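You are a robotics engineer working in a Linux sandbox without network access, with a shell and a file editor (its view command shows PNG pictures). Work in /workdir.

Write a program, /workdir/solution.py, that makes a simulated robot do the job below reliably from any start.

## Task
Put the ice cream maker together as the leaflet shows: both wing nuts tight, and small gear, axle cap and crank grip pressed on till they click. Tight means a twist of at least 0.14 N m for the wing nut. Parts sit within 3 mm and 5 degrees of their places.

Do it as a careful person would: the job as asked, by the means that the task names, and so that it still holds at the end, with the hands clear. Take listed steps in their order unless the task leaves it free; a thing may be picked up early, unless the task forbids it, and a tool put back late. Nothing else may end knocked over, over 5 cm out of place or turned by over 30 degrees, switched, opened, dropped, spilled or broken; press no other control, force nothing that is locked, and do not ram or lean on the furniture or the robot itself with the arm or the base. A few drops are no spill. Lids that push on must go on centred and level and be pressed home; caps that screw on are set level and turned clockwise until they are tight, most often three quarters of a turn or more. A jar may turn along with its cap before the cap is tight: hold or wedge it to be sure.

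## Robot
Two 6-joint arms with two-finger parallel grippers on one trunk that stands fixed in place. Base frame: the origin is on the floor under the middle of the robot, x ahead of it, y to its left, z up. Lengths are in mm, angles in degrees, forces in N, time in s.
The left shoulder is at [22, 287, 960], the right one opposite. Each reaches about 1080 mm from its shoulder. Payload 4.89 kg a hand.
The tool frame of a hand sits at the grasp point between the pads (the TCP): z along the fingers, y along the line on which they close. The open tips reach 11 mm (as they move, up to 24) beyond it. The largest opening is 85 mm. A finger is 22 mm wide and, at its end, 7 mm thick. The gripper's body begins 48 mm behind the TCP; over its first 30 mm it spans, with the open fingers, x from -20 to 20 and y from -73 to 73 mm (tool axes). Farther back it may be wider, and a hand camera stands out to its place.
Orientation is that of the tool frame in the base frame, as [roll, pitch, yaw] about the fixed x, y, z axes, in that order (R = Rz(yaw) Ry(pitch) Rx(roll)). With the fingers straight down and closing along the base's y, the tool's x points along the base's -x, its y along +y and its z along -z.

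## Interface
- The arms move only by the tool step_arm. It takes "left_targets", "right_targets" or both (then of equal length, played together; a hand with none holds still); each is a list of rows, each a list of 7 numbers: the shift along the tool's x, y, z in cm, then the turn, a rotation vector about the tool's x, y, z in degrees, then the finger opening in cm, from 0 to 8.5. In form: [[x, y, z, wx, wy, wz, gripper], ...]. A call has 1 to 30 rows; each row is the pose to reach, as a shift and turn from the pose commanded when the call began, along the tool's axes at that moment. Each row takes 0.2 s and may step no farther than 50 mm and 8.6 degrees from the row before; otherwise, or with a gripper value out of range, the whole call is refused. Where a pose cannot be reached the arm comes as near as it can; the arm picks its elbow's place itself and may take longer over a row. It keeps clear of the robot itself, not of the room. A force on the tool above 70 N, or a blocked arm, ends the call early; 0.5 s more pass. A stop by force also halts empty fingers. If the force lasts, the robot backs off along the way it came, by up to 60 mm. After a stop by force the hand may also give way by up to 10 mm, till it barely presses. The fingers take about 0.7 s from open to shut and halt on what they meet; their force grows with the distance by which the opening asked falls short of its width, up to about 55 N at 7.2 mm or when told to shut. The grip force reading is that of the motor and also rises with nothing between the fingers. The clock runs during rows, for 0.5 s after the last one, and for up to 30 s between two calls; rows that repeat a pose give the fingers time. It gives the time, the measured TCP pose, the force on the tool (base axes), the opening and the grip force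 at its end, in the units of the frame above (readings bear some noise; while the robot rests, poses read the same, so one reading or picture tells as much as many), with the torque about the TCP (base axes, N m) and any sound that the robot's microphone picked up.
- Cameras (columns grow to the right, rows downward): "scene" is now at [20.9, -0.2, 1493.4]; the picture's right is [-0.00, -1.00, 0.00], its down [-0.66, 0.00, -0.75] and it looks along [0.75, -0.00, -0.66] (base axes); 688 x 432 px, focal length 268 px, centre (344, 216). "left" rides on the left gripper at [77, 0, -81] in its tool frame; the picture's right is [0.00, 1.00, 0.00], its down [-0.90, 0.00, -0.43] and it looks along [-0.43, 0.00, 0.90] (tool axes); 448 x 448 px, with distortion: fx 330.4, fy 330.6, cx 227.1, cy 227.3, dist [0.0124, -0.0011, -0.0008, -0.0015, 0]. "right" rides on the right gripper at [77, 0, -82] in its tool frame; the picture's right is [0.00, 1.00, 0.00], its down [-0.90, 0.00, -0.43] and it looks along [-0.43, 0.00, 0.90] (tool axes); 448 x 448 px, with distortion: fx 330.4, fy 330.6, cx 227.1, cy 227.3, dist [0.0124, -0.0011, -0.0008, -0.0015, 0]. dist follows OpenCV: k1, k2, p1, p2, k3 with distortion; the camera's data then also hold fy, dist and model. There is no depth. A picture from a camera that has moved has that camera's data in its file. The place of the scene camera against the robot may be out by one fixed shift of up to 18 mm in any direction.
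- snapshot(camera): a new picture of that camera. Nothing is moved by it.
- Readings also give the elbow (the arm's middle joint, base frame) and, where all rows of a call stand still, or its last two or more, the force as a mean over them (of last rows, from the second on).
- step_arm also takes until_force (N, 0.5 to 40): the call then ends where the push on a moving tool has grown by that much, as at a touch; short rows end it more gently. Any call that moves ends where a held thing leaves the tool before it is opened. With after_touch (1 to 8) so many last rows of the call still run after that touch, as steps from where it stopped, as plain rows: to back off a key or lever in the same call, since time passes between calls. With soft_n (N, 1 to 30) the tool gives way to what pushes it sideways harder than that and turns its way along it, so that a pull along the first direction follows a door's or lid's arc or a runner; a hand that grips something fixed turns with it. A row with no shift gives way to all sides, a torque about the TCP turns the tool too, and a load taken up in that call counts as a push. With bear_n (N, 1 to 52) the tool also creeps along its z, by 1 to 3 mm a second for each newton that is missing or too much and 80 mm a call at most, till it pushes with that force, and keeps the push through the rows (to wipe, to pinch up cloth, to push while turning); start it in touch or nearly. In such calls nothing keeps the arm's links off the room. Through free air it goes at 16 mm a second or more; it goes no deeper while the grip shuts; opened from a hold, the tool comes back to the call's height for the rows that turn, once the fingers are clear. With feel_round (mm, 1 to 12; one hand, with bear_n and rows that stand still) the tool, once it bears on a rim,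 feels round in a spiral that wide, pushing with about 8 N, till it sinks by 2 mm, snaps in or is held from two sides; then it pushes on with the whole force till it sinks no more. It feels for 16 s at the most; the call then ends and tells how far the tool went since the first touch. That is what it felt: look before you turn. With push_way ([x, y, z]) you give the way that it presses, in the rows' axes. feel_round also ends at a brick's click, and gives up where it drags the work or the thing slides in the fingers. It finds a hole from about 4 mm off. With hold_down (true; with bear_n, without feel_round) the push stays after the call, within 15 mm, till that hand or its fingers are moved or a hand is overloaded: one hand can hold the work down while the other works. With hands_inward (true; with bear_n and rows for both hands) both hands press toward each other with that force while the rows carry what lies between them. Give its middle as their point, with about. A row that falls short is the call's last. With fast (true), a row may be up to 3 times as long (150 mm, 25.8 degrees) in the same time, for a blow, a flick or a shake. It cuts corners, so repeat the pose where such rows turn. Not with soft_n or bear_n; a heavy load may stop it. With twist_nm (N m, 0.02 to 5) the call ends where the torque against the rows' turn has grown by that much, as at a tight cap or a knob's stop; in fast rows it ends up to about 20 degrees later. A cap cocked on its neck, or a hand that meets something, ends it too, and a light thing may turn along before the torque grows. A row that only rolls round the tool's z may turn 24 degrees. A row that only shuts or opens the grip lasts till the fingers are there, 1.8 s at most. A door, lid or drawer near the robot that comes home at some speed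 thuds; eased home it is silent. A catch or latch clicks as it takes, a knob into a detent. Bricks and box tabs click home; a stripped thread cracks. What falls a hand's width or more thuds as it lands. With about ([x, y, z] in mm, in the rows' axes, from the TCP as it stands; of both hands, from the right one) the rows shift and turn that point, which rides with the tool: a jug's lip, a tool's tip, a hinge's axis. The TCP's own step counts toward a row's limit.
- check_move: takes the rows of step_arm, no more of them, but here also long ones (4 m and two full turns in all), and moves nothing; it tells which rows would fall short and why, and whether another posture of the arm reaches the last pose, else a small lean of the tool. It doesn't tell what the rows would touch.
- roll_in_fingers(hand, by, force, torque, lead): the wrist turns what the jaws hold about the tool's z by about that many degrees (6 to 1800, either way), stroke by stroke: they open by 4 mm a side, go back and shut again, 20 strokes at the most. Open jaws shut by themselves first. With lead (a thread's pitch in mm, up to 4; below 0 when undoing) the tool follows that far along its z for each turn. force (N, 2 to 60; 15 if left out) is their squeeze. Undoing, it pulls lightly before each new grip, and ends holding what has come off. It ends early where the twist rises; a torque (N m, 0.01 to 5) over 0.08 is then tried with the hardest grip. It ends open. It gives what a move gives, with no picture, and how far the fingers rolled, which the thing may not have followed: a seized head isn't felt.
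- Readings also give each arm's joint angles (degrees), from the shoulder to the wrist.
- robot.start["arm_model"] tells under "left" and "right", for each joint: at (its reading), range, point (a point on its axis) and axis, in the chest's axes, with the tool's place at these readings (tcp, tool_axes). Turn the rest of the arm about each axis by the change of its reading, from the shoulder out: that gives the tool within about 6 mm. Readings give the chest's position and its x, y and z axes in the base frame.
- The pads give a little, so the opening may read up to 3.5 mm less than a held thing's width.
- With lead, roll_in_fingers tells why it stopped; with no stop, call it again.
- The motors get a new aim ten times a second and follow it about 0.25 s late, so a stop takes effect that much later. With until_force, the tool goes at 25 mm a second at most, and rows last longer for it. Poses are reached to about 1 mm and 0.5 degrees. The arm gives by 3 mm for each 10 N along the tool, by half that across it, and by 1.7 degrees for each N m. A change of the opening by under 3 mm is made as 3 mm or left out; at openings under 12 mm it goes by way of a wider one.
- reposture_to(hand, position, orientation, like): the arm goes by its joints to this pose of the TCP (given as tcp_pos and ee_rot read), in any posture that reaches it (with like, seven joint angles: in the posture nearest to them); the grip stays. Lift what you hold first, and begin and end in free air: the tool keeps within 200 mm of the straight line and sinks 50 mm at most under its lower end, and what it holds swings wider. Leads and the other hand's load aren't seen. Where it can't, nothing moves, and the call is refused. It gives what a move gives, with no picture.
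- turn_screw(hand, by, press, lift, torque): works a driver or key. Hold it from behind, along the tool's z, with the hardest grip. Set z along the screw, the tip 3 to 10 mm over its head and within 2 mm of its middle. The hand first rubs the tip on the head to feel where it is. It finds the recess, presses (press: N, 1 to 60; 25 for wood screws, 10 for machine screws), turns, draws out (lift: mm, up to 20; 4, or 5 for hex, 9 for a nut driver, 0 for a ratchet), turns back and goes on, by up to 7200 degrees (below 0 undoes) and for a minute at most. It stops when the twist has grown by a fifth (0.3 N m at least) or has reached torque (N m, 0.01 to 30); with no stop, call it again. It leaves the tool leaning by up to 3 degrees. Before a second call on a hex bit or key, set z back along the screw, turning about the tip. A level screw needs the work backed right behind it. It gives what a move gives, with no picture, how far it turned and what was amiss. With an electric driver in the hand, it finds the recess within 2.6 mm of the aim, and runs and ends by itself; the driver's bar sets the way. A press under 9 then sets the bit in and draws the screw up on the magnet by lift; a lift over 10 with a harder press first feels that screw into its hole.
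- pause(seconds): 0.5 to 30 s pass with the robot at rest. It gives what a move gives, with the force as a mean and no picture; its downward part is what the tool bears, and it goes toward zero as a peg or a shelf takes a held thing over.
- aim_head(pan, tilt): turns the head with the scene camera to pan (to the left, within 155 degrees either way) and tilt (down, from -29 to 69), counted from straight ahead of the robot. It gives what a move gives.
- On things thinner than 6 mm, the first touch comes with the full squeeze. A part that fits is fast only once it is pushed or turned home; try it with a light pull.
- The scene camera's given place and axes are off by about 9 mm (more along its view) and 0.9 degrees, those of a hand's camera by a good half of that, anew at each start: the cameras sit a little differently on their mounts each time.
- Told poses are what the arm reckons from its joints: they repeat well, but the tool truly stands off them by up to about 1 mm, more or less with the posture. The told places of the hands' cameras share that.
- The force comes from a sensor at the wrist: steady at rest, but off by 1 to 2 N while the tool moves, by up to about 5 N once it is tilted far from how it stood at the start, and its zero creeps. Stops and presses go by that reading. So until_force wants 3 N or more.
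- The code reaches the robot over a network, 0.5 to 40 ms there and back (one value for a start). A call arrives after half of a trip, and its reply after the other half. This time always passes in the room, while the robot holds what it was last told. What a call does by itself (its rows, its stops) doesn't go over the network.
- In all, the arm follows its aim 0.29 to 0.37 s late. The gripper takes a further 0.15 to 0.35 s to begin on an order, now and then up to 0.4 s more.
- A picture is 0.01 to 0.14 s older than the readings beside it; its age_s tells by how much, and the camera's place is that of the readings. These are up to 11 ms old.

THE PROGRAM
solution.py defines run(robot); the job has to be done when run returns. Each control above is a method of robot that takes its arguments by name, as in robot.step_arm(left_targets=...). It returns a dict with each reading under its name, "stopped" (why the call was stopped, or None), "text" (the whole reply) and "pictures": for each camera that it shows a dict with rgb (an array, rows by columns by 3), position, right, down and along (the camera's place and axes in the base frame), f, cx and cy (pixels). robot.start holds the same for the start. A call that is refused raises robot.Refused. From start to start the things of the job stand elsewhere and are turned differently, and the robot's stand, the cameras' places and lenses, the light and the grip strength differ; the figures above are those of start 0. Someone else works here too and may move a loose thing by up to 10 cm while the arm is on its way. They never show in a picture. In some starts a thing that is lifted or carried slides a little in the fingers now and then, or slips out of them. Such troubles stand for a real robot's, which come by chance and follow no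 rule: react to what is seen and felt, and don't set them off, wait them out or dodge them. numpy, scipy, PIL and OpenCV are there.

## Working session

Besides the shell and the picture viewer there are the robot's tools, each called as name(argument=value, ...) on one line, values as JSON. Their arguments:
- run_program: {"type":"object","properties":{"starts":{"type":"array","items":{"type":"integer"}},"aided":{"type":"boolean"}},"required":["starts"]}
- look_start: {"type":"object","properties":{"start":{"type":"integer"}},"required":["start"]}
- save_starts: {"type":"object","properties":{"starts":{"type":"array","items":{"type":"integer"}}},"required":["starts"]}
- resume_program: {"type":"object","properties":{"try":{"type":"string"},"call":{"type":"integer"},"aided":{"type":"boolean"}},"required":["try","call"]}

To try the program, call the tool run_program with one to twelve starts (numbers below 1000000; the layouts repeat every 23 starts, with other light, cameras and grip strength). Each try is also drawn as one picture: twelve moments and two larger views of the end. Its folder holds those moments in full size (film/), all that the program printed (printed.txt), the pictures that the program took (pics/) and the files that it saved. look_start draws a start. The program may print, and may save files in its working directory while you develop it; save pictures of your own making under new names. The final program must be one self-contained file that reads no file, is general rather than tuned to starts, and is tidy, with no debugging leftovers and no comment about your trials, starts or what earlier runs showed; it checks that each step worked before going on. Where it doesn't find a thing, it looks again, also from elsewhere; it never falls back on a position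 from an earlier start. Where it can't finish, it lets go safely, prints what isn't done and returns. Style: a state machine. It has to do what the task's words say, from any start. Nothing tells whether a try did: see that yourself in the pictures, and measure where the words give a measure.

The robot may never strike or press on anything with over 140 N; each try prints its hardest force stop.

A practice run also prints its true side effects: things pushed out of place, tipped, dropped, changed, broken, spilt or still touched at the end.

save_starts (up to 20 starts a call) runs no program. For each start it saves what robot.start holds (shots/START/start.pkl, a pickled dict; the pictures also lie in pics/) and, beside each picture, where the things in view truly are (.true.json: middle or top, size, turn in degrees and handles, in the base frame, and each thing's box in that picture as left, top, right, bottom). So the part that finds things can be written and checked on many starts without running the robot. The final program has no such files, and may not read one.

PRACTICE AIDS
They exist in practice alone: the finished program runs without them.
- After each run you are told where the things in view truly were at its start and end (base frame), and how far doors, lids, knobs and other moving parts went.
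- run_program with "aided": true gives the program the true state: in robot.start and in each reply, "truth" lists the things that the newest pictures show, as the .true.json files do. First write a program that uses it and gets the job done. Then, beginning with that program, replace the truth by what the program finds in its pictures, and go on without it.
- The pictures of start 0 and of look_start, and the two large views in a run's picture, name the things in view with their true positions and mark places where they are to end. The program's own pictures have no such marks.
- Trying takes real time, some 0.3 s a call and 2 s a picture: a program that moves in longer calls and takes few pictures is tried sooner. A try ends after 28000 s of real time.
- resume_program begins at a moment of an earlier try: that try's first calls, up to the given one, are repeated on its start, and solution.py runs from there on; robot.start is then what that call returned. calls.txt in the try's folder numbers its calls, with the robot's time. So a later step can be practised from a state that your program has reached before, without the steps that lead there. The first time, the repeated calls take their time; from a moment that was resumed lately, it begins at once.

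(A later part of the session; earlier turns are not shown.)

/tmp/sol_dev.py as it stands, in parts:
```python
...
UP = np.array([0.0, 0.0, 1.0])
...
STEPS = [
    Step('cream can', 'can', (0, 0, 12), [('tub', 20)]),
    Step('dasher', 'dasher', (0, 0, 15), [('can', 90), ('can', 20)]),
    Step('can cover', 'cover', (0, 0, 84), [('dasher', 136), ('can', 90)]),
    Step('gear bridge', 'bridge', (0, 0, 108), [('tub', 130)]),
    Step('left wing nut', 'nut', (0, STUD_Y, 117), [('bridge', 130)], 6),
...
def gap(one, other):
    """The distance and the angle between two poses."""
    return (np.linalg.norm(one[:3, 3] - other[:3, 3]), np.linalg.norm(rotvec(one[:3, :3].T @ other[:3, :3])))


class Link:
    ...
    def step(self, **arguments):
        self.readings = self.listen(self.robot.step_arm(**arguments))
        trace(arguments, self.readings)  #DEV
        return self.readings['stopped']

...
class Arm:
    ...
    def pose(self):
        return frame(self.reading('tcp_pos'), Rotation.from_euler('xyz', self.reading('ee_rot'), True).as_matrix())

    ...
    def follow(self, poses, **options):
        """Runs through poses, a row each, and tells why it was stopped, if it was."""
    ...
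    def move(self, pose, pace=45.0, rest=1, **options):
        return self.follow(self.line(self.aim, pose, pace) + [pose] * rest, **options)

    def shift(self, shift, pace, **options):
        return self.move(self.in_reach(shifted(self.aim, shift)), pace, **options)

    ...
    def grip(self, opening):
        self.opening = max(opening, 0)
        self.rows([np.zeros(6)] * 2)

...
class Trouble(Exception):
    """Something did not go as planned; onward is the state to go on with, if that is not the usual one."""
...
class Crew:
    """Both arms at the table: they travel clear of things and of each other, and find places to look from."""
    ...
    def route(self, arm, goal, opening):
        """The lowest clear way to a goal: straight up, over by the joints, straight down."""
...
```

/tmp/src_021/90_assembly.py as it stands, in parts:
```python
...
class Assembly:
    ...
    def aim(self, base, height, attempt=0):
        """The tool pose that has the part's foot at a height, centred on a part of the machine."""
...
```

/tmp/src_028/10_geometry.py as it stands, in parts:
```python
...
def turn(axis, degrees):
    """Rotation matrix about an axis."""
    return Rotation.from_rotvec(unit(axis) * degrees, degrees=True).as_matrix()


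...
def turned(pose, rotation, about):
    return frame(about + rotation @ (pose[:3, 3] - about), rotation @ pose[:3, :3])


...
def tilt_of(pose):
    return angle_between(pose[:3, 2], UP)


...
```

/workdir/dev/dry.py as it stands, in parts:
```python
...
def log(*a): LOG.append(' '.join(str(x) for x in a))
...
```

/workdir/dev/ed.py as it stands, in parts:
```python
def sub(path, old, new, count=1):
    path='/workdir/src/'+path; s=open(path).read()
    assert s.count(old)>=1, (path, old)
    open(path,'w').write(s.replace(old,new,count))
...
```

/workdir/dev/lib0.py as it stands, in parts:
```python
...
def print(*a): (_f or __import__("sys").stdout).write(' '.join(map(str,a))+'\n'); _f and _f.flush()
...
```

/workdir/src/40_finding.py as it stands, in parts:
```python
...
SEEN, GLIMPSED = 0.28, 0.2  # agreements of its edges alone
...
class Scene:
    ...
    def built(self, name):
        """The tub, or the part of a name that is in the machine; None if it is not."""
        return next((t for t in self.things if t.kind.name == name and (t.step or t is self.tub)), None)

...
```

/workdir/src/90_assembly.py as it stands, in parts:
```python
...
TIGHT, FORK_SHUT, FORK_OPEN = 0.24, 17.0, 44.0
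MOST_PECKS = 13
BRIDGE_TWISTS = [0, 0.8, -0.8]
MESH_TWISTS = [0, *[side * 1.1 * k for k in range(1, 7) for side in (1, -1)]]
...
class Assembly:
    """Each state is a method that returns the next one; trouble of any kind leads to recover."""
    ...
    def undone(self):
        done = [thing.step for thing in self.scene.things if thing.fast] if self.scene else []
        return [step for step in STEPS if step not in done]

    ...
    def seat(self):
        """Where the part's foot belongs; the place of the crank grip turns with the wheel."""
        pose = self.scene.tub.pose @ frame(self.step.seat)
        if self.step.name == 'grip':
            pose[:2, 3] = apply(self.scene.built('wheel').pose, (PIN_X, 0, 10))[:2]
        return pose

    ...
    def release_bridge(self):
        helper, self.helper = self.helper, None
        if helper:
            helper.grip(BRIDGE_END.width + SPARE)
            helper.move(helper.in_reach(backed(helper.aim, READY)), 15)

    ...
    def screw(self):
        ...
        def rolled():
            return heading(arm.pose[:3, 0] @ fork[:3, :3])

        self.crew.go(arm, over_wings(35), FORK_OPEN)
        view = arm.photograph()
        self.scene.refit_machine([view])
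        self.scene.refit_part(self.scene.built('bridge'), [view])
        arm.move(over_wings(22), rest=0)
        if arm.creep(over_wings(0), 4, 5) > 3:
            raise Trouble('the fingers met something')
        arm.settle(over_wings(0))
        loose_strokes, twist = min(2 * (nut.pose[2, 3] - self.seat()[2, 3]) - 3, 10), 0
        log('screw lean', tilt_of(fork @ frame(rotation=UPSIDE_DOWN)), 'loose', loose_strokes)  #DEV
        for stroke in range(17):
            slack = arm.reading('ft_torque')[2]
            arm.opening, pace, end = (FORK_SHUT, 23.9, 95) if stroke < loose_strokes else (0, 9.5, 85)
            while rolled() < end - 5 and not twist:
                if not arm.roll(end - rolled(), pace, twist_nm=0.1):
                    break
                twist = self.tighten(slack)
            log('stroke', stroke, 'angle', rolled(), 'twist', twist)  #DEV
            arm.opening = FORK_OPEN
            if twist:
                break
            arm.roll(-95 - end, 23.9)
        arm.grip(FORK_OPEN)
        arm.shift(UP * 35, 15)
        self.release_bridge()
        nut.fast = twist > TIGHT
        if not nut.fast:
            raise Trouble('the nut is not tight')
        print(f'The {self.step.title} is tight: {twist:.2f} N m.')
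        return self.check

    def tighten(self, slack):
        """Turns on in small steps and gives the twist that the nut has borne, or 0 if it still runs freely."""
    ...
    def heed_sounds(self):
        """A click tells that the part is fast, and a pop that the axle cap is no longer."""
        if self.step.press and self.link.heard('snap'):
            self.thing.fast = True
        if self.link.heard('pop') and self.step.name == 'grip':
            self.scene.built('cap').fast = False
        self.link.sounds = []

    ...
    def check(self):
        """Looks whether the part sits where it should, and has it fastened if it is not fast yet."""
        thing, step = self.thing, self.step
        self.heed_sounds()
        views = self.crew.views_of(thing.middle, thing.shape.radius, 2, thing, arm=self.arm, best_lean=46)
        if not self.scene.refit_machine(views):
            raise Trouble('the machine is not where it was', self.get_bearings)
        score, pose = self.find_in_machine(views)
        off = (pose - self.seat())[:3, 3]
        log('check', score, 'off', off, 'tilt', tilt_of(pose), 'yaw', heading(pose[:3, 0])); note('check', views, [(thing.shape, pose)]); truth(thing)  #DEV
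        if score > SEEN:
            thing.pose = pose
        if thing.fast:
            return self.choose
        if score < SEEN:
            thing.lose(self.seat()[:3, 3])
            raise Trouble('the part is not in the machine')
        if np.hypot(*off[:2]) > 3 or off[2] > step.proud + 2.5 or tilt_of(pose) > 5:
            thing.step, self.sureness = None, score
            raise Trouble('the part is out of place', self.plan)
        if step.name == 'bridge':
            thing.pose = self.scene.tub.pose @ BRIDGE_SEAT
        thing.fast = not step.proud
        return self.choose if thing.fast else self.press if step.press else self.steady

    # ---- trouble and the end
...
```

View /tmp/p.png

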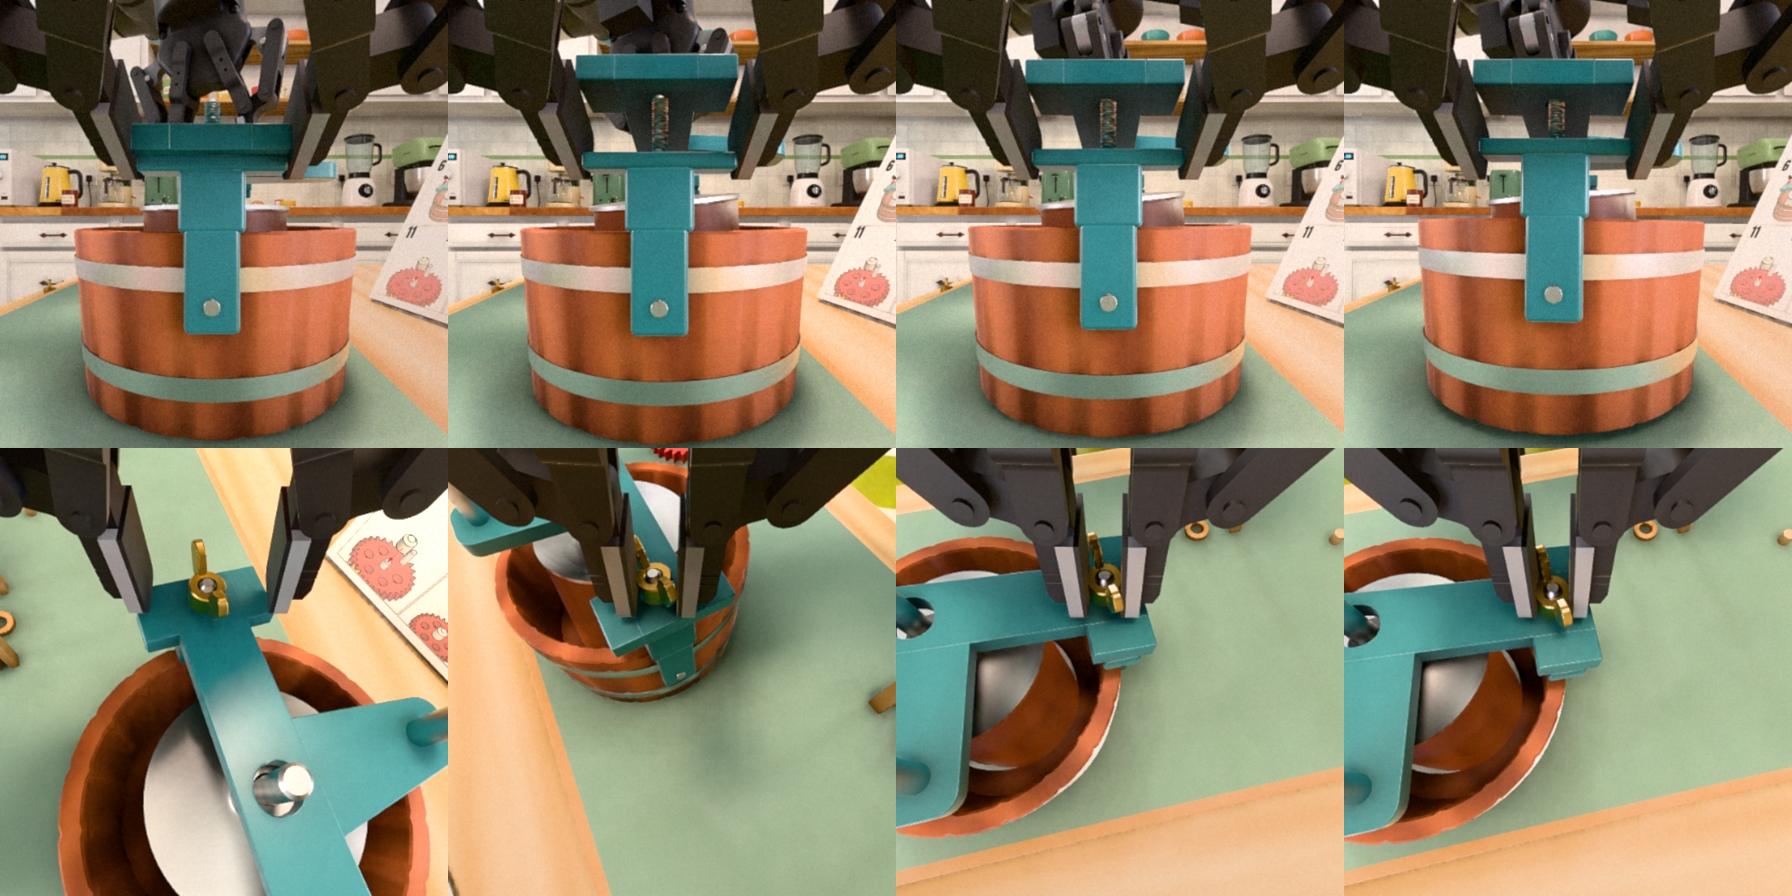

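```bash
cd /workdir && grep -n "fast" src/*.py | grep -v 90_assembly; cat src/40_finding.py
```

```text
src/00_head.py:6:into place, screws or presses it fast and checks the result. Lengths are in mm, angles in degrees.
src/25_parts.py:44:# The leaflet's steps. A part's seat is where its foot ends up in the tub's frame; before it is fastened
src/40_finding.py:238:        self.step, self.fast, self.fallen = None, False, False
# ---------------------------------------------------------------- finding things

BOARD_TOP, CELL = 759.0, 2.0
SURE, FOUND = 0.66, 0.5  # merits of a fit, from its edges and colours
SEEN, GLIMPSED = 0.28, 0.2  # agreements of its edges alone
FAINT = ('can', 'dasher')  # bare steel shows few edges
PLAY = {'dasher': (1, 4), 'nut': (1, 10), 'gear': (0.05, 5), 'wheel': (0.3, 2), 'grip': (1, 1)}  # lean, spin


class Relief:
    """The heights of the table and of what stands on it, on a grid about the board."""

    def __init__(self, corner, heights):
        self.corner, self.heights = corner, heights

    def cells(self, points):
        cells = np.rint((np.asarray(points)[..., :2] - self.corner) / CELL).astype(int)
        return tuple(np.clip(cells[..., k], 0, self.heights.shape[k] - 1) for k in (0, 1))

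    def under(self, points):
        return self.heights[self.cells(points)]

    def with_points(self, *clouds):
        heights = self.heights.copy()
        for points in clouds:
            np.maximum.at(heights, self.cells(points), points[:, 2].astype(np.float32))
        return Relief(self.corner, heights)

    def grown(self, margin):
        disc = cv2.getStructuringElement(cv2.MORPH_ELLIPSE, (2 * round(margin / CELL) + 1,) * 2)
        return Relief(self.corner, cv2.dilate(self.heights, disc))


def bare_ground(board):
    """The relief of the table with the board and its holders; it begins at the table's near edge."""
    table = np.full((int(590 / CELL), int(1400 / CELL)), board[2, 3] - BOARD_HEIGHT, np.float32)
    return Relief(board[:2, 3] - (190, 700), table).with_points(apply(board, lattice((149, 419, 0), 1)),
                                                                apply(board, HOLDERS.skin()))


def spot_board(view):
    """Roughly where the board's middle lies in a head picture, and how much of the mat shows there."""
    x, y = np.meshgrid(np.arange(400, 1250, 10.0), np.arange(-800, 800, 10.0), indexing='ij')
    ground = np.stack([x, y, np.full(x.shape, BOARD_TOP)], -1)
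    colours = np.maximum(view.sample(view.project(ground)[0]), 0) + 10
    red, green, blue = np.moveaxis(np.log(colours / (view.rgb.mean((0, 1)) + 10)), -1, 0)
    mat = ((green - red > 0.05) & (green - blue < 0.2)).astype(np.float32)
    inner, outer = (cv2.boxFilter(mat, -1, size, normalize=False) for size in ((83, 29), (91, 37)))
    best = np.unravel_index(np.argmax(2 * inner - outer), mat.shape)
    return ground[best], inner[best] / (83 * 29)


def sort_colours(view, board):
    """For each known colour, how likely each pixel has it; the mat in the picture sets the balance."""
    logs = np.log(view.smooth + 8)
    pixels = view.project(apply(board, lattice((130, 400, 0), 10)))[0]
    samples = look_up(logs, pixels[None])[0, view.inside(pixels)]
    green = samples[:, 1] - samples[:, 0] - abs(samples[:, 1] - samples[:, 2] - 0.15) / 2
    if len(samples) > 30:
        samples = samples[(green > np.percentile(green, 80) - 0.1) & (green < np.percentile(green, 80) + 0.05)]
        logs = logs - np.median(samples, axis=0)
    else:
        logs = logs - np.median(logs, axis=(0, 1)) + COLOURS['wood'][0] @ np.array([[1, 0, 0], [0, 0, 1], [1, 1, 1]])
    tones = (logs @ np.array([[1, 0, 0], [-1, -1, 1], [0, 1, 0]])).astype(np.float32)
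    odds = {name: (1 + np.sum(((tones - np.float32(middle)) / np.float32(spread)) ** 2, axis=-1) / 5) ** -4
            / np.float32(np.prod(spread)) for name, (middle, spread) in COLOURS.items()}
    total = sum(odds.values()) + 0.2
    return {name: (255 * chance / total).astype(np.uint8) for name, chance in odds.items()}


def likeness(view, kind):
    return sum(view.colours[name].astype(np.float32) for name in kind.colours) / 255


def in_sight(view, points):
    seen = view.inside(view.project(points)[0])
    seen[seen] = ~view.hidden(points[seen], view.blockers)
    return seen


def cover(kind, pose, views, shifts):
    """How much of a part would show its colours after each of many small shifts."""
    points = apply(pose, kind.shape.middle + 0.88 * (kind.shape.skin(36) - kind.shape.middle))
    total, seen = np.zeros(len(shifts)), 10
    for view in views:
        shown = points[in_sight(view, points)]
        if len(shown):
            pixels = view.project(shown[:, None] + shifts)[0]
            total = total + sum(look_up(view.colours[name], pixels).sum(axis=0) for name in kind.colours) / 255
            seen += len(shown)
    return total / seen


def hints(kind, views, ground, relief, centre, reach, count):
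    """The spots about a centre that look most like a kind of part."""
    x, y = np.meshgrid(*(middle + np.arange(-r, r, CELL) for middle, r in zip(centre, reach)), indexing='ij')
    grid = np.stack([x, y, 0 * x], -1)
    grid[..., 2] = cv2.blur(ground.under(grid), (5, 5)) + kind.level
    colour, corners, seen = np.zeros((3, *x.shape), np.float32)
    for view in views:
        pixels, coarse = view.project(grid)[0], grid[::4, ::4]
        sight = in_sight(view, coarse.reshape(-1, 3)).reshape(coarse.shape[:2]).repeat(4, 0).repeat(4, 1)
        sight = sight[:len(x), :len(x[0])] * view.inside(pixels)
        xx, xy, yy = np.moveaxis(cv2.GaussianBlur(view.lines, (0, 0), 6), -1, 0)
        corners += sight * look_up(np.minimum(xx + yy - np.hypot(xx - yy, 2 * xy), 0.2), pixels)
        colour += sight * look_up(likeness(view, kind), pixels)
        seen += sight
    free = (cv2.dilate(relief.under(grid) - ground.under(grid), np.ones((5, 5))) < 1) & (x > ground.corner[0] + 4)
    colour, corners, size = colour / (seen + 0.3), corners / (seen + 0.3), kind.shape.radius / CELL
    inner, outer = (cv2.GaussianBlur(colour, (0, 0), share * size) for share in (0.45, 1.2))
    score = (inner - 0.7 * outer) * cv2.GaussianBlur(corners * free, (0, 0), 0.45 * size) * free
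    spots, least = [], 0.15 * score.max()
    while len(spots) < count and score.max() > least:
        spots.append(grid[np.unravel_index(np.argmax(score), score.shape)])
        score[np.linalg.norm(grid - spots[-1], axis=-1) < 1.1 * kind.shape.radius] = 0
    return spots


def headings(kind, rest, step):
    """A rest of a kind of part under all headings that look different."""
    period = kind.period if abs(rest[2, 2]) > 0.99 else 360
    return [turn(UP, yaw) @ rest for yaw in np.linspace(0, period, max(round(period / step), 1), endpoint=False)]


def resting(shape, rotation, spot, level):
    """The pose of a turned shape with its middle over a spot and its lowest point on a level."""
    middle = rotation @ shape.skin(200).mean(axis=0)
    return frame((spot[0] - middle[0], spot[1] - middle[1], level - (shape.vertices @ rotation[2]).min()), rotation)


def turned_over(shape, pose):
    return pose @ frame(2 * shape.middle, UPSIDE_DOWN)


def facing_views(views, spot, radius):
    """The four nearest views that show a thing of some radius at a spot."""
    shown = [view for view in views if in_sight(view, spot + lattice((1, 1, 0), 1) * max(8, radius / 3)).mean() > 0.4]
    return sorted(shown, key=lambda view: np.linalg.norm(view.eye - spot))[:4]


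def merit(kind, pose, views):
    marked = agreement(kind.mark, pose, views) if kind.mark else 0
    return agreement(kind.shape, pose, views) + 0.4 * (cover(kind, pose, views, np.zeros((1, 3)))[0] + marked)


def even_level(shape, pose, ground):
    """The height of the ground under a part if that is even enough for it to lie flat, else None."""
    skin = apply(pose, shape.skin(300))
    middle = skin.mean(axis=0)
    level = ground.under(middle + 1.1 * (skin - middle)).max()
    foot = skin[skin[:, 2] < skin[:, 2].min() + 3]
    support = middle + 0.4 * (foot - middle) if np.linalg.norm(foot.mean(axis=0)[:2] - middle[:2]) < 3 else skin
    return level if ground.under(support).min() > level - 1 else None


def topples(shape, pose, ground):
    """Whether a part lacks the support to stay in a pose."""
    points = apply(pose, np.vstack([shape.skin(300), shape.vertices]))
    feet = points[points[:, 2] < ground.grown(4).under(points) + 4] - points[:300].mean(axis=0)
    return (feet[:, :2] @ circle(1, 72).T).min(axis=0, initial=99).max() > 8


def settle_on(kind, pose, views, ground):
    """Fits a loose part's pose to the edges, and gives its merit; on even ground it keeps to its rest."""
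    shape = kind.shape
    level, reaches = even_level(shape, pose, ground), (8, 6, 4, 3, 2, 2) if shape.radius > 60 else (5, 4, 3, 2, 2)
    if level is None:
        pose = fit(shape, pose, views, (6, 6, 4, *[500 / shape.radius] * 3), reaches[:2] + reaches)
    else:
        turns = (0.2, 0.2, 10) if abs(pose[2, 2]) > 0.99 else (10, 1, 10)
        pose = shifted(pose, UP * (level - apply(pose, shape.vertices)[:, 2].min()))
        pose = fit(shape, pose, views, (6, 6, 0.2, *turns), reaches, axes=turn(UP, heading(pose[:3, 2])))
    return merit(kind, pose, views) - 0.2 * topples(shape, pose, ground), pose


def match(kind, spot, views, ground):
    """The merit and the pose of the best fit of a kind of part near a spot."""
    shape = kind.shape
    around = lattice((shape.radius, shape.radius, 0), CELL) * 0.8
    heights = ground.under(spot + around)
    low = max(heights.min(), spot[2] - kind.level - 14)
    rise = np.clip(heights.max() - low, 0, 17)
    slope = np.linalg.lstsq(around, np.clip(heights - low, 0, rise), rcond=None)[0]
    leans = [np.eye(3)] + [swing(UP, UP - 1.3 * slope)] * bool(np.linalg.norm(slope) > 0.05)
    reach = np.clip(0.4 * shape.radius, 6, 30)
    lifts = {*np.linspace(0, rise, int(rise / 3) + 1), min(heights.max() - low, 45)}
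    shifts = np.vstack([lattice((reach, reach, 0), max(reach / 9, 1.2)) + UP * lift for lift in lifts])
    guesses = []
    for rest, lean in itertools.product(kind.rests, leans):
        tries = []
        for rotation in headings(kind, rest, np.clip(240 / shape.radius, 4, 15)):
            pose = resting(shape, lean @ rotation, spot, low)
            scores = slide(shape, pose, views, shifts) + 0.5 * cover(kind, pose, views, shifts)
            tries.append((scores.max(), shifted(pose, shifts[np.argmax(scores)])))
        guesses += [pose for _, pose in sorted(tries, key=first, reverse=True)[:2 + 4 // len(kind.rests)]]
    best = max((settle_on(kind, pose, views, ground) for pose in guesses), key=first)
    if kind.period == 360:
        twins = [best[1] @ frame(rotation=turn(UP, angle)) for angle in (64, 116, 180, 244, 296)]
        best = max([best, *(settle_on(kind, pose, views, ground) for pose in twins)], key=first)
    if best[0] < 0.45 or even_level(shape, best[1], ground) is not None:
        return best
    for size in (220, 150):
        jolts = [turned(best[1], turn((*axis, spin), size / shape.radius), apply(best[1], shape.middle))
                 for axis, spin in zip(circle(1, 8), (0.4, -0.4) * 4)]
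        best = max([best, *(settle_on(kind, pose, views, ground) for pose in jolts)], key=first)
    return best


def mouth_signs(pose, views):
    """Over 0 if a lying can points as a pose says: its mouth looks dark and uneven, its bottom smooth."""
    disc, signs = np.vstack([circle(radius, 12) for radius in (8, 18, 28)]), 0
    for view, way in itertools.product(views, (1, -1)):
        points = apply(pose, np.c_[disc, np.full(len(disc), CAN.middle[2] * (1 + way))])
        facing, seen = way * pose[:3, 2] @ unit(view.eye - points.mean(axis=0)), in_sight(view, points)
        if facing > 0.1 and seen.mean() > 0.4:
            pixels = view.project(points[seen])[0][None]
            unevenness = np.log(view.sample(pixels).mean(axis=-1).clip(0) + 8).std()
            signs += way * facing * (look_up(view.colours['dark'], pixels).mean() / 255 + unevenness - 0.55)
    return signs


def find_slab(shape, views, pose, most_turn):
    """A large, flat thing's pose from a rough one: its long edges give x and the heading, then its ends give y."""
    for reach, angles in (((110, 0, 0), np.arange(-most_turn, most_turn + 0.1, 0.5)), ((4, 120, 0), [0])):
        shifts = lattice(reach, 1.5)
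        slid = [(slide(shape, start, views, shifts, 120), start) for start in spun(pose, UP, angles, pose[:3, 3])]
        scores, start = max(slid, key=lambda pair: pair[0].max())
        pose = shifted(start, shifts[np.argmax(scores)])
    return fit(shape, pose, views, (5, 5, 0.3, 0.02, 0.02, 2), count=300)


class Thing:
    """A part: its pose if known, its pose in the tool's frame while held, its step once built in."""

    def __init__(self, kind):
        self.kind, self.shape, self.skin = kind, kind.shape, kind.shape.skin()
        self.pose, self.held, self.last_seen, self.failed_grasps = None, None, None, []
        self.step, self.fast, self.fallen = None, False, False

    def lose(self, spot):
        """Notes that the part has got away at a spot; from now on it may lie anyhow and on anything."""
        self.kind = self.kind._replace(rests=[*self.kind.rests, *self.kind.tumbles], tumbles=[])
        self.pose, self.held, self.step, self.fallen = None, None, None, True
        self.last_seen = spot if self.last_seen is None else self.last_seen

    @property
    def middle(self):
        return apply(self.pose, self.shape.middle)


class Scene:
    """What is known of the table: the board, the things on it and the leaflet that stands behind."""

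    def __init__(self, board):
        self.board, self.ground, self.leaflet = board, bare_ground(board), shifted(board, (215, 0, -BOARD_HEIGHT))
        self.things = [Thing(kind) for kind in [*KINDS.values(), KINDS['nut']]]
        self.tub, self.doubts = self.things[0], []

    def others(self, *but):
        return [thing for thing in self.things if thing.pose is not None and thing not in but]

    def missing(self):
        return [thing for thing in self.things if thing.pose is None and thing.held is None]

    def doubt(self, thing):
        """Counts a part as lost, and whatever is found in its place as suspect."""
        self.doubts.append(thing.middle)
        thing.lose(thing.middle)

    def relief(self, *but):
        return self.ground.with_points(*[apply(thing.pose, thing.skin) for thing in self.others(*but)])

    def prepare(self, views, *but):
        """Sorts the views' colours and tells them what may hide the given things."""
        for view in views:
            view.colours = view.colours or sort_colours(view, self.board)
            view.blockers = [*view.hand, (HOLDERS, self.board), (LEAFLET, self.leaflet),
                             *[(thing.shape, thing.pose) for thing in self.others(*but)]]

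    def grounds(self, thing):
        """What a loose part may be lying on."""
        return [self.ground, self.relief(thing)] if thing.fallen else [self.ground]

    def matches(self, thing, views, centre, reach):
        """The merits and poses of the fits that show both the edges and the colours of a kind of part."""
        kind, taken = thing.kind, self.relief().with_points(apply(self.leaflet, LEAFLET.skin(40000)))
        for ground in self.grounds(thing):
            spots = hints(kind, views, ground, taken, centre, reach, 5 if kind.shape.radius < 30 else 2)
            if kind.name == 'dasher':
                spots.append(apply(self.board, DASHER_STAND) + UP * kind.level)
            for spot in spots:
                if facing := facing_views(views, spot, kind.shape.radius):
                    score, pose = match(kind, spot, facing, ground)
                    edges = agreement(kind.shape, pose, facing)
                    if thing.fallen: log('  offer', kind.name, score, edges, spot.round(), show(pose)); note('offer', facing, [(kind.shape, pose)])  #DEV
                    suspect = any(np.linalg.norm(lead - apply(pose, kind.shape.middle)) < 25 for lead in self.doubts)
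                    if SEEN * thing.fallen < edges < score - 0.06:
                        yield score - suspect * (SURE - FOUND), pose, kind.name

    def search(self, views, centre, reach, least):
        """Looks for the missing things, large ones first; the best fits over a least merit have the first choice."""
        for large in (True, False, False):
            self.prepare(views)
            missing = [thing for thing in self.missing() if (thing.shape.radius > 30) == large]
            samples = {thing.kind.name: thing for thing in sorted(missing, key=lambda thing: thing.fallen)}
            offers = [offer for thing in samples.values() for offer in self.matches(thing, views, centre, reach)]
            for score, pose, name in sorted(offers, key=first, reverse=True):
                middle, hollow = apply(pose, KINDS[name].shape.middle), ('tub', 'can') * samples[name].fallen
                taken = any(np.linalg.norm(t.middle - middle) < 16 for t in self.others() if t.kind.name not in hollow)
                takers = [thing for thing in missing if thing.kind.name == name and thing.pose is None]
                if takers and not taken and score > least:
                    takers[0].pose = pose
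                    log('found', name, round(score, 2), describe(takers[0]))  #DEV

    def built(self, name):
        """The tub, or the part of a name that is in the machine; None if it is not."""
        return next((t for t in self.things if t.kind.name == name and (t.step or t is self.tub)), None)

    def refit_board(self, views):
        """Brings the poses of the board and the leaflet up to date; the loose things on the board go along."""
        old, self.board = self.board, find_slab(BOARD, views, self.board, 10)
        leaflet = find_slab(LEAFLET, views, self.board @ frame((265, 0, -BOARD_HEIGHT)), 20)
        self.ground = bare_ground(self.board)
        self.leaflet = max(self.leaflet, leaflet, key=lambda pose: agreement(LEAFLET, pose, views))
        log('board', show(self.board), 'leaflet', show(leaflet), agreement(LEAFLET, leaflet, views))  #DEV
        for thing in self.others(self.tub):
            if not thing.step:
                thing.pose = self.board @ inverse(old) @ thing.pose

    def move_machine(self, pose):
        """Notes a new pose of the tub; all that is built in goes along."""
        old, self.tub.pose = self.tub.pose, upright(pose)
        for thing in self.things:
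            if thing.step:
                thing.pose = self.tub.pose @ inverse(old) @ thing.pose

    def refit_machine(self, views):
        """Brings the machine's pose up to date if the views show enough of it; tells whether it is there."""
        old, bridge = self.tub.pose, self.built('bridge')
        shape = FRAME if bridge else TUB
        self.prepare(views, self.tub, bridge)
        if sum(len(view.outline(shape, old, 400)[0]) for view in views) < 50:
            return True
        start = frame((*old[:2, 3], self.board[2, 3]), old[:3, :3])
        for shifts, most in ((lattice((12, 12, 0), 1), 15), (lattice((110, 110, 0), 3), 45)):
            score, pose = track(shape, start, views, (2, 2, 0.25, 0.02, 0.02, 2), shifts,
                                spun(start, UP, set(range(-most, most + 1, 5)) - {0}, start[:3, 3]))
            log('machine', round(score, 2), show(pose)); note('machine', views, [(shape, pose)])  #DEV
            if score > SEEN:
                break
        if score > GLIMPSED:
            self.move_machine(pose)
        return score > GLIMPSED

    def refit_held(self, thing, view):
        """Refits a part in the hand. One picture hardly tells its distance, so a slip is taken to be upright."""
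        self.prepare([view])
        old, jaws, pinch = view.tool @ thing.held, view.tool[:3, 1], apply(view.tool, (0, 0, 18))
        across = unit(np.cross(jaws, apply(old, thing.shape.middle) - view.eye))
        away, pivot = np.cross(across, jaws), apply(inverse(old), pinch)
        score, pose = track(thing.shape, old, [view], (0.5, 0.3, 0.02, 0.4, 0.6, 0.6), np.outer(range(-9, 10), across),
                            spun(old, jaws, (-24, -16, -8, 8, 16, 24), pinch), (0.17, 0.3),
                            axes=np.c_[across, jaws, away], pivot=pivot)
        slip, level = apply(pose, pivot) - pinch, away * (1, 1, 0)
        share = np.clip(abs(slip @ across) - 2, 0, 1) * (thing.kind.name != 'can')
        pose = shifted(pose, -share * away * (level @ slip) / (level @ level + 0.05))
        log('held', score, 'slip', slip @ np.c_[across, jaws, away], 'moved', apply(pose, pivot) - pinch, rotvec(pose[:3, :3] @ old[:3, :3].T) @ view.tool[:3, :3], show(pose)); note('held', [view], [(thing.shape, pose)]); truth(thing)  #DEV
        if score > GLIMPSED:
            thing.held = inverse(view.tool) @ pose
        view.hand.append((thing.shape, pose))
        return score

    def refit_part(self, thing, views):
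        """Corrects the pose of a part of the machine that has some play; the bridge has none against the tub."""
        self.prepare(views, thing)
        lean, spin = PLAY.get(thing.kind.name, (0.05, 0.5))
        pose = fit(thing.shape, thing.pose, views, (0.5, 0.5, 0.1, lean, lean, spin), count=300)
        score = agreement(thing.shape, pose, views)
        log('  base', thing.kind.name, score, show(inverse(self.tub.pose) @ pose)); note('base', views, [(thing.shape, pose)])  #DEV
        if score > SEEN and thing.kind.name == 'bridge':
            self.move_machine(pose @ inverse(BRIDGE_SEAT))
        elif score > SEEN:
            thing.pose = pose
```

```bash
cd /workdir && cat dev/98_stress.py dev/build.py dev/ed.py
```

```text
MOST_SETBACKS = 9  #DEV
_go, _rng = Crew.go, []  #DEV
def go(self, arm, goal, opening):  #DEV
    if not _rng: _rng.append(np.random.default_rng(int(abs(self.scene.board[:2, 3]).sum() * 1000)))  #DEV
    load = [t for t in self.scene.things if t.held is not None]  #DEV
    if load and gap(arm.aim, goal)[0] > 60 and _rng[0].random() < 0.33:  #DEV
        way = sum(self.route(arm, goal, arm.width), []) + [goal]; k = _rng[0].integers(1, len(way) + 1)  #DEV
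        arm.follow(way[:k]); arm.grip(arm.width + 12); arm.grip(0); log('INJECT', load[0].kind.name, k, len(way), (arm.pose @ load[0].held - self.scene.tub.pose)[:3, 3])  #DEV
        raise Trouble('test drop')  #DEV
    _go(self, arm, goal, opening)  #DEV
Crew.go = go  #DEV
"""build.py [final]: joins src/*.py into solution.py; 'final' strips the #DEV lines."""
import sys,glob
final='final' in sys.argv; out=''
for f in sorted(glob.glob('/workdir/src/*.py')):
    t=''.join(l for l in open(f) if not(final and l.rstrip().endswith('#DEV'))).strip('\n')
    if t: out+=('\n\n\n' if out else '')+t
open('/workdir/solution.py','w').write(out+'\n'); compile(out,'solution.py','exec'); print(out.count('\n')+1,'lines')
def sub(path, old, new, count=1):
    path='/workdir/src/'+path; s=open(path).read()
    assert s.count(old)>=1, (path, old)
    open(path,'w').write(s.replace(old,new,count))
def between(path, a, b, new):
    path='/workdir/src/'+path; s=open(path).read(); i=s.index(a); j=s.index(b,i) if b else len(s)
    open(path,'w').write(s[:i]+new+s[j:])
```

```bash
cd /workdir && cp -r src dev/keep/src_042 && python3 - <<'E'
exec(open('dev/ed.py').read())
sub('40_finding.py', "self.step, self.fast, self.fallen = None, False, False", "self.step, self.fast, self.done, self.fallen = None, False, False, False")
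sub('40_finding.py', '''"""A part: its pose if known, its pose in the tool's frame while held, its step once built in."""''',
 '''"""A part: its pose if known, its pose in the tool's frame while held, and its step once built in.

    It is fast once it has clicked or borne its twist, and done once it has been looked at after that.
    """''')
A='90_assembly.py'
sub(A, "for thing in self.scene.things if thing.fast]", "for thing in self.scene.things if thing.done]")
sub(A, "loose_strokes, twist = min(2 * (nut.pose[2, 3] - self.seat()[2, 3]) - 3, 10), 0", "loose_strokes, twist, stops = min(2 * (nut.pose[2, 3] - self.seat()[2, 3]) - 3, 10), 0, 0")
sub(A, "                twist = self.tighten(slack)\n", "                twist, stops = self.tighten(slack), stops + 1\n")
sub(A, """        nut.fast = twist > TIGHT
        if not nut.fast:
            raise Trouble('the nut is not tight')
        print(f'The {self.step.title} is tight: {twist:.2f} N m.')
        return self.check
""", """        self.release_bridge()
        if not nut.fast:
            raise Trouble('the nut ran stiffly, so its twist tells nothing' if twist else 'the nut is not tight')
        return self.check
""")
sub(A, """        arm.grip(FORK_OPEN)
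        arm.shift(UP * 35, 15)
        self.release_bridge()
""", """        nut.fast = twist > TIGHT and stops <= MOST_STOPS
        print(f'The {self.step.title} has borne {twist:.2f} N m.')
        arm.grip(FORK_OPEN)
        arm.shift(UP * 35, 15)
""")
sub(A, "MOST_PECKS = 13\n", "MOST_PECKS, MOST_STOPS = 13, 5\n")
sub(A, "            self.scene.built('cap').fast = False\n", "            cap = self.scene.built('cap')\n            cap.fast = cap.done = False\n")
sub(A, """        if thing.fast:
            return self.choose
        if score < SEEN:
""", """        if thing.fast and step.name == 'nut' and score > SEEN and off[2] > 4:
            thing.fast = False
            raise Trouble('the nut sticks above its seat')
        if thing.fast:
            thing.done = True
            return self.choose
        if score < SEEN:
""")
sub(A, """        thing.fast = not step.proud
        return self.choose if thing.fast else self.press if step.press else self.steady
""", """        thing.done = not step.proud
        return self.choose if thing.done else self.press if step.press else self.steady
""")
E
grep -n "\.fast\|\.done" src/*.py | cut -c1-170; sed -n '/def screw/,/def tighten/p' src/90_assembly.py | tail -28
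```

```text
src/40_finding.py:241:        self.step, self.fast, self.done, self.fallen = None, False, False, False
src/90_assembly.py:99:        done = [thing.step for thing in self.scene.things if thing.done] if self.scene else []
src/90_assembly.py:398:        nut.fast = twist > TIGHT and stops <= MOST_STOPS
src/90_assembly.py:403:        if not nut.fast:
src/90_assembly.py:460:            self.thing.fast = True
src/90_assembly.py:463:            cap.fast = cap.done = False
src/90_assembly.py:473:        if score < 0.4 and not self.thing.fast:
src/90_assembly.py:492:        if thing.fast and step.name == 'nut' and score > SEEN and off[2] > 4:
src/90_assembly.py:493:            thing.fast = False
src/90_assembly.py:495:        if thing.fast:
src/90_assembly.py:496:            thing.done = True
src/90_assembly.py:506:        thing.done = not step.proud
src/90_assembly.py:507:        return self.choose if thing.done else self.press if step.press else self.steady
        arm.move(over_wings(22), rest=0)
        if arm.creep(over_wings(0), 4, 5) > 3:
            raise Trouble('the fingers met something')
        arm.settle(over_wings(0))
        loose_strokes, twist, stops = min(2 * (nut.pose[2, 3] - self.seat()[2, 3]) - 3, 10), 0, 0
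        log('screw lean', tilt_of(fork @ frame(rotation=UPSIDE_DOWN)), 'loose', loose_strokes)  #DEV
        for stroke in range(17):
            slack = arm.reading('ft_torque')[2]
            arm.opening, pace, end = (FORK_SHUT, 23.9, 95) if stroke < loose_strokes else (0, 9.5, 85)
            while rolled() < end - 5 and not twist:
                if not arm.roll(end - rolled(), pace, twist_nm=0.1):
                    break
                twist, stops = self.tighten(slack), stops + 1
            log('stroke', stroke, 'angle', rolled(), 'twist', twist)  #DEV
            arm.opening = FORK_OPEN
            if twist:
                break
            arm.roll(-95 - end, 23.9)
        nut.fast = twist > TIGHT and stops <= MOST_STOPS
        print(f'The {self.step.title} has borne {twist:.2f} N m.')
        arm.grip(FORK_OPEN)
        arm.shift(UP * 35, 15)
        self.release_bridge()
        if not nut.fast:
            raise Trouble('the nut ran stiffly, so its twist tells nothing' if twist else 'the nut is not tight')
        return self.check

    def tighten(self, slack):
```

```bash
cd /workdir && python3 - <<'E'
exec(open('dev/ed.py').read())
A='90_assembly.py'
sub(A, "            while rolled() < end - 5 and not twist:\n", "            while rolled() < end - 5 and not twist and stops < 8 * MOST_STOPS:\n")
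E
cat > dev/x2.py <<'E'
MOST_SETBACKS = 8
del STEPS[1:]
_go, _rng, _n = Crew.go, [], [0]
def go(self, arm, goal, opening):
    if not _rng: _rng.append(np.random.default_rng(int(abs(self.scene.board[:2, 3]).sum() * 1000)))
    load = [t for t in self.scene.things if t.held is not None]
    if load and gap(arm.aim, goal)[0] > 60 and (_n[0] == 0 or _n[0] == 1 and tilt_of(arm.pose @ load[0].held) < 20 and not LAIN):
        _n[0] += 1
        way = sum(self.route(arm, goal, arm.width), []) + [goal]
        ds = [np.hypot(*(w @ load[0].held - self.scene.tub.pose)[:2, 3]) for w in way]
        ks = [k + 1 for k, (d, w) in enumerate(zip(ds, way)) if d > 55 and (w @ load[0].held)[2, 3] > 800] or [1]
        k = _rng[0].choice(ks)
        arm.follow(way[:k])
        a = _rng[0].uniform(0, 6.28)
        arm.move(turned(arm.aim, turn((np.cos(a), np.sin(a), 0), 22), arm.aim[:3, 3]))
        arm.grip(arm.width + 30); arm.grip(0); log('INJECT', load[0].kind.name, k, len(way), (arm.pose @ load[0].held - self.scene.tub.pose)[:3, 3])
        raise Trouble('test drop')
    _go(self, arm, goal, opening)
Crew.go = go
LAIN = []
_plan = Assembly.plan
def plan(self):
    if tilt_of(self.thing.pose) > 45: LAIN.append(1)
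    return _plan(self)
Assembly.plan = plan
E
python3 dev/exp.py dev/x2.py; grep -n "^def turned\b\|^def turned(" -A3 src/10_geometry.py; cat dev/dry.py | head -40
```

```text
62:def turned(pose, rotation, about):
63-    return frame(about + rotation @ (pose[:3, 3] - about), rotation @ pose[:3, :3])
64-
65-
"""dry.py layout...: runs the state machine with blind stubs for vision and a trivial contact model."""
exec(open('/workdir/dev/ns.py').read()); exec(open('/workdir/dev/data.py').read())
from mock import Mock
def log(*a): LOG.append(' '.join(str(x) for x in a))
def note(*a): pass
def truth(t): pass
def track(shape,pose,*a,**k): return .7,pose
def fit(shape,pose,*a,**k): return pose
def agreement(*a): return .6
def sort_colours(*a): return {1:1}
def settle_on(kind,pose,*a): return .8,pose
def match(kind,spot,*a): return .9,JOB.thing.pose
class M(Mock):
    def step_arm(s,**kw):
        h='left' if 'left_targets' in kw else 'right'; rows=kw[h+'_targets']; s.st['text']=''; s.st['stopped']=None
        for k in ('left','right'): s.st[k+'_ft_torque']=[0,0,0]
        if 'twist_nm' in kw:
            s.k=s.__dict__.get('k',0)+1
            if s.k%13==0: kw[h+'_targets']=rows[:4]; s.st['stopped']='twist'
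        if len(rows)==2 and abs(rows[-1][5]-3.5)<1e-6: s.st[h+'_ft_torque']=[0,0,.3]
        if sys._getframe(3).f_code.co_name=='bear': s.st['text']='heard: snap'
        r=Mock.step_arm(s,**kw)
        if rows[-1][6]==0 and JOB.thing.step is None: r[h+'_width']=s.st[h+'_width']=JOB.hop.width
        if abs(rows[-1][6]-4.84)<1e-6: r[h+"_width"]=s.st[h+"_width"]=52
        return r
for i in map(int,sys.argv[1:]):
    LOG.clear(); m=M(i); JOB=Assembly(m); board,poses=pickle.load(open(RUNS[i]+'/scene.pkl','rb'))
    def find_table():
        JOB.scene=JOB.crew.scene=Scene(board)
        for t,p in zip(JOB.scene.things,poses): t.pose=p
        JOB.scene.tub.pose=frame(poses[0][:3,3],turn(UP,wrap(heading(poses[0][:3,0]),180)))
        return JOB.choose
    JOB.find_table=find_table; t0=time.time()
    try: JOB.run()
    finally: open('/tmp/dry%d.txt'%i,'w').write('\n'.join(LOG))
    print(i,'time',m.st['time'],'calls',m.n,'cpu',round(time.time()-t0),'hops',sum(JOB.hops.values()),[l for l in LOG if l.startswith('!!')],flush=True)
```

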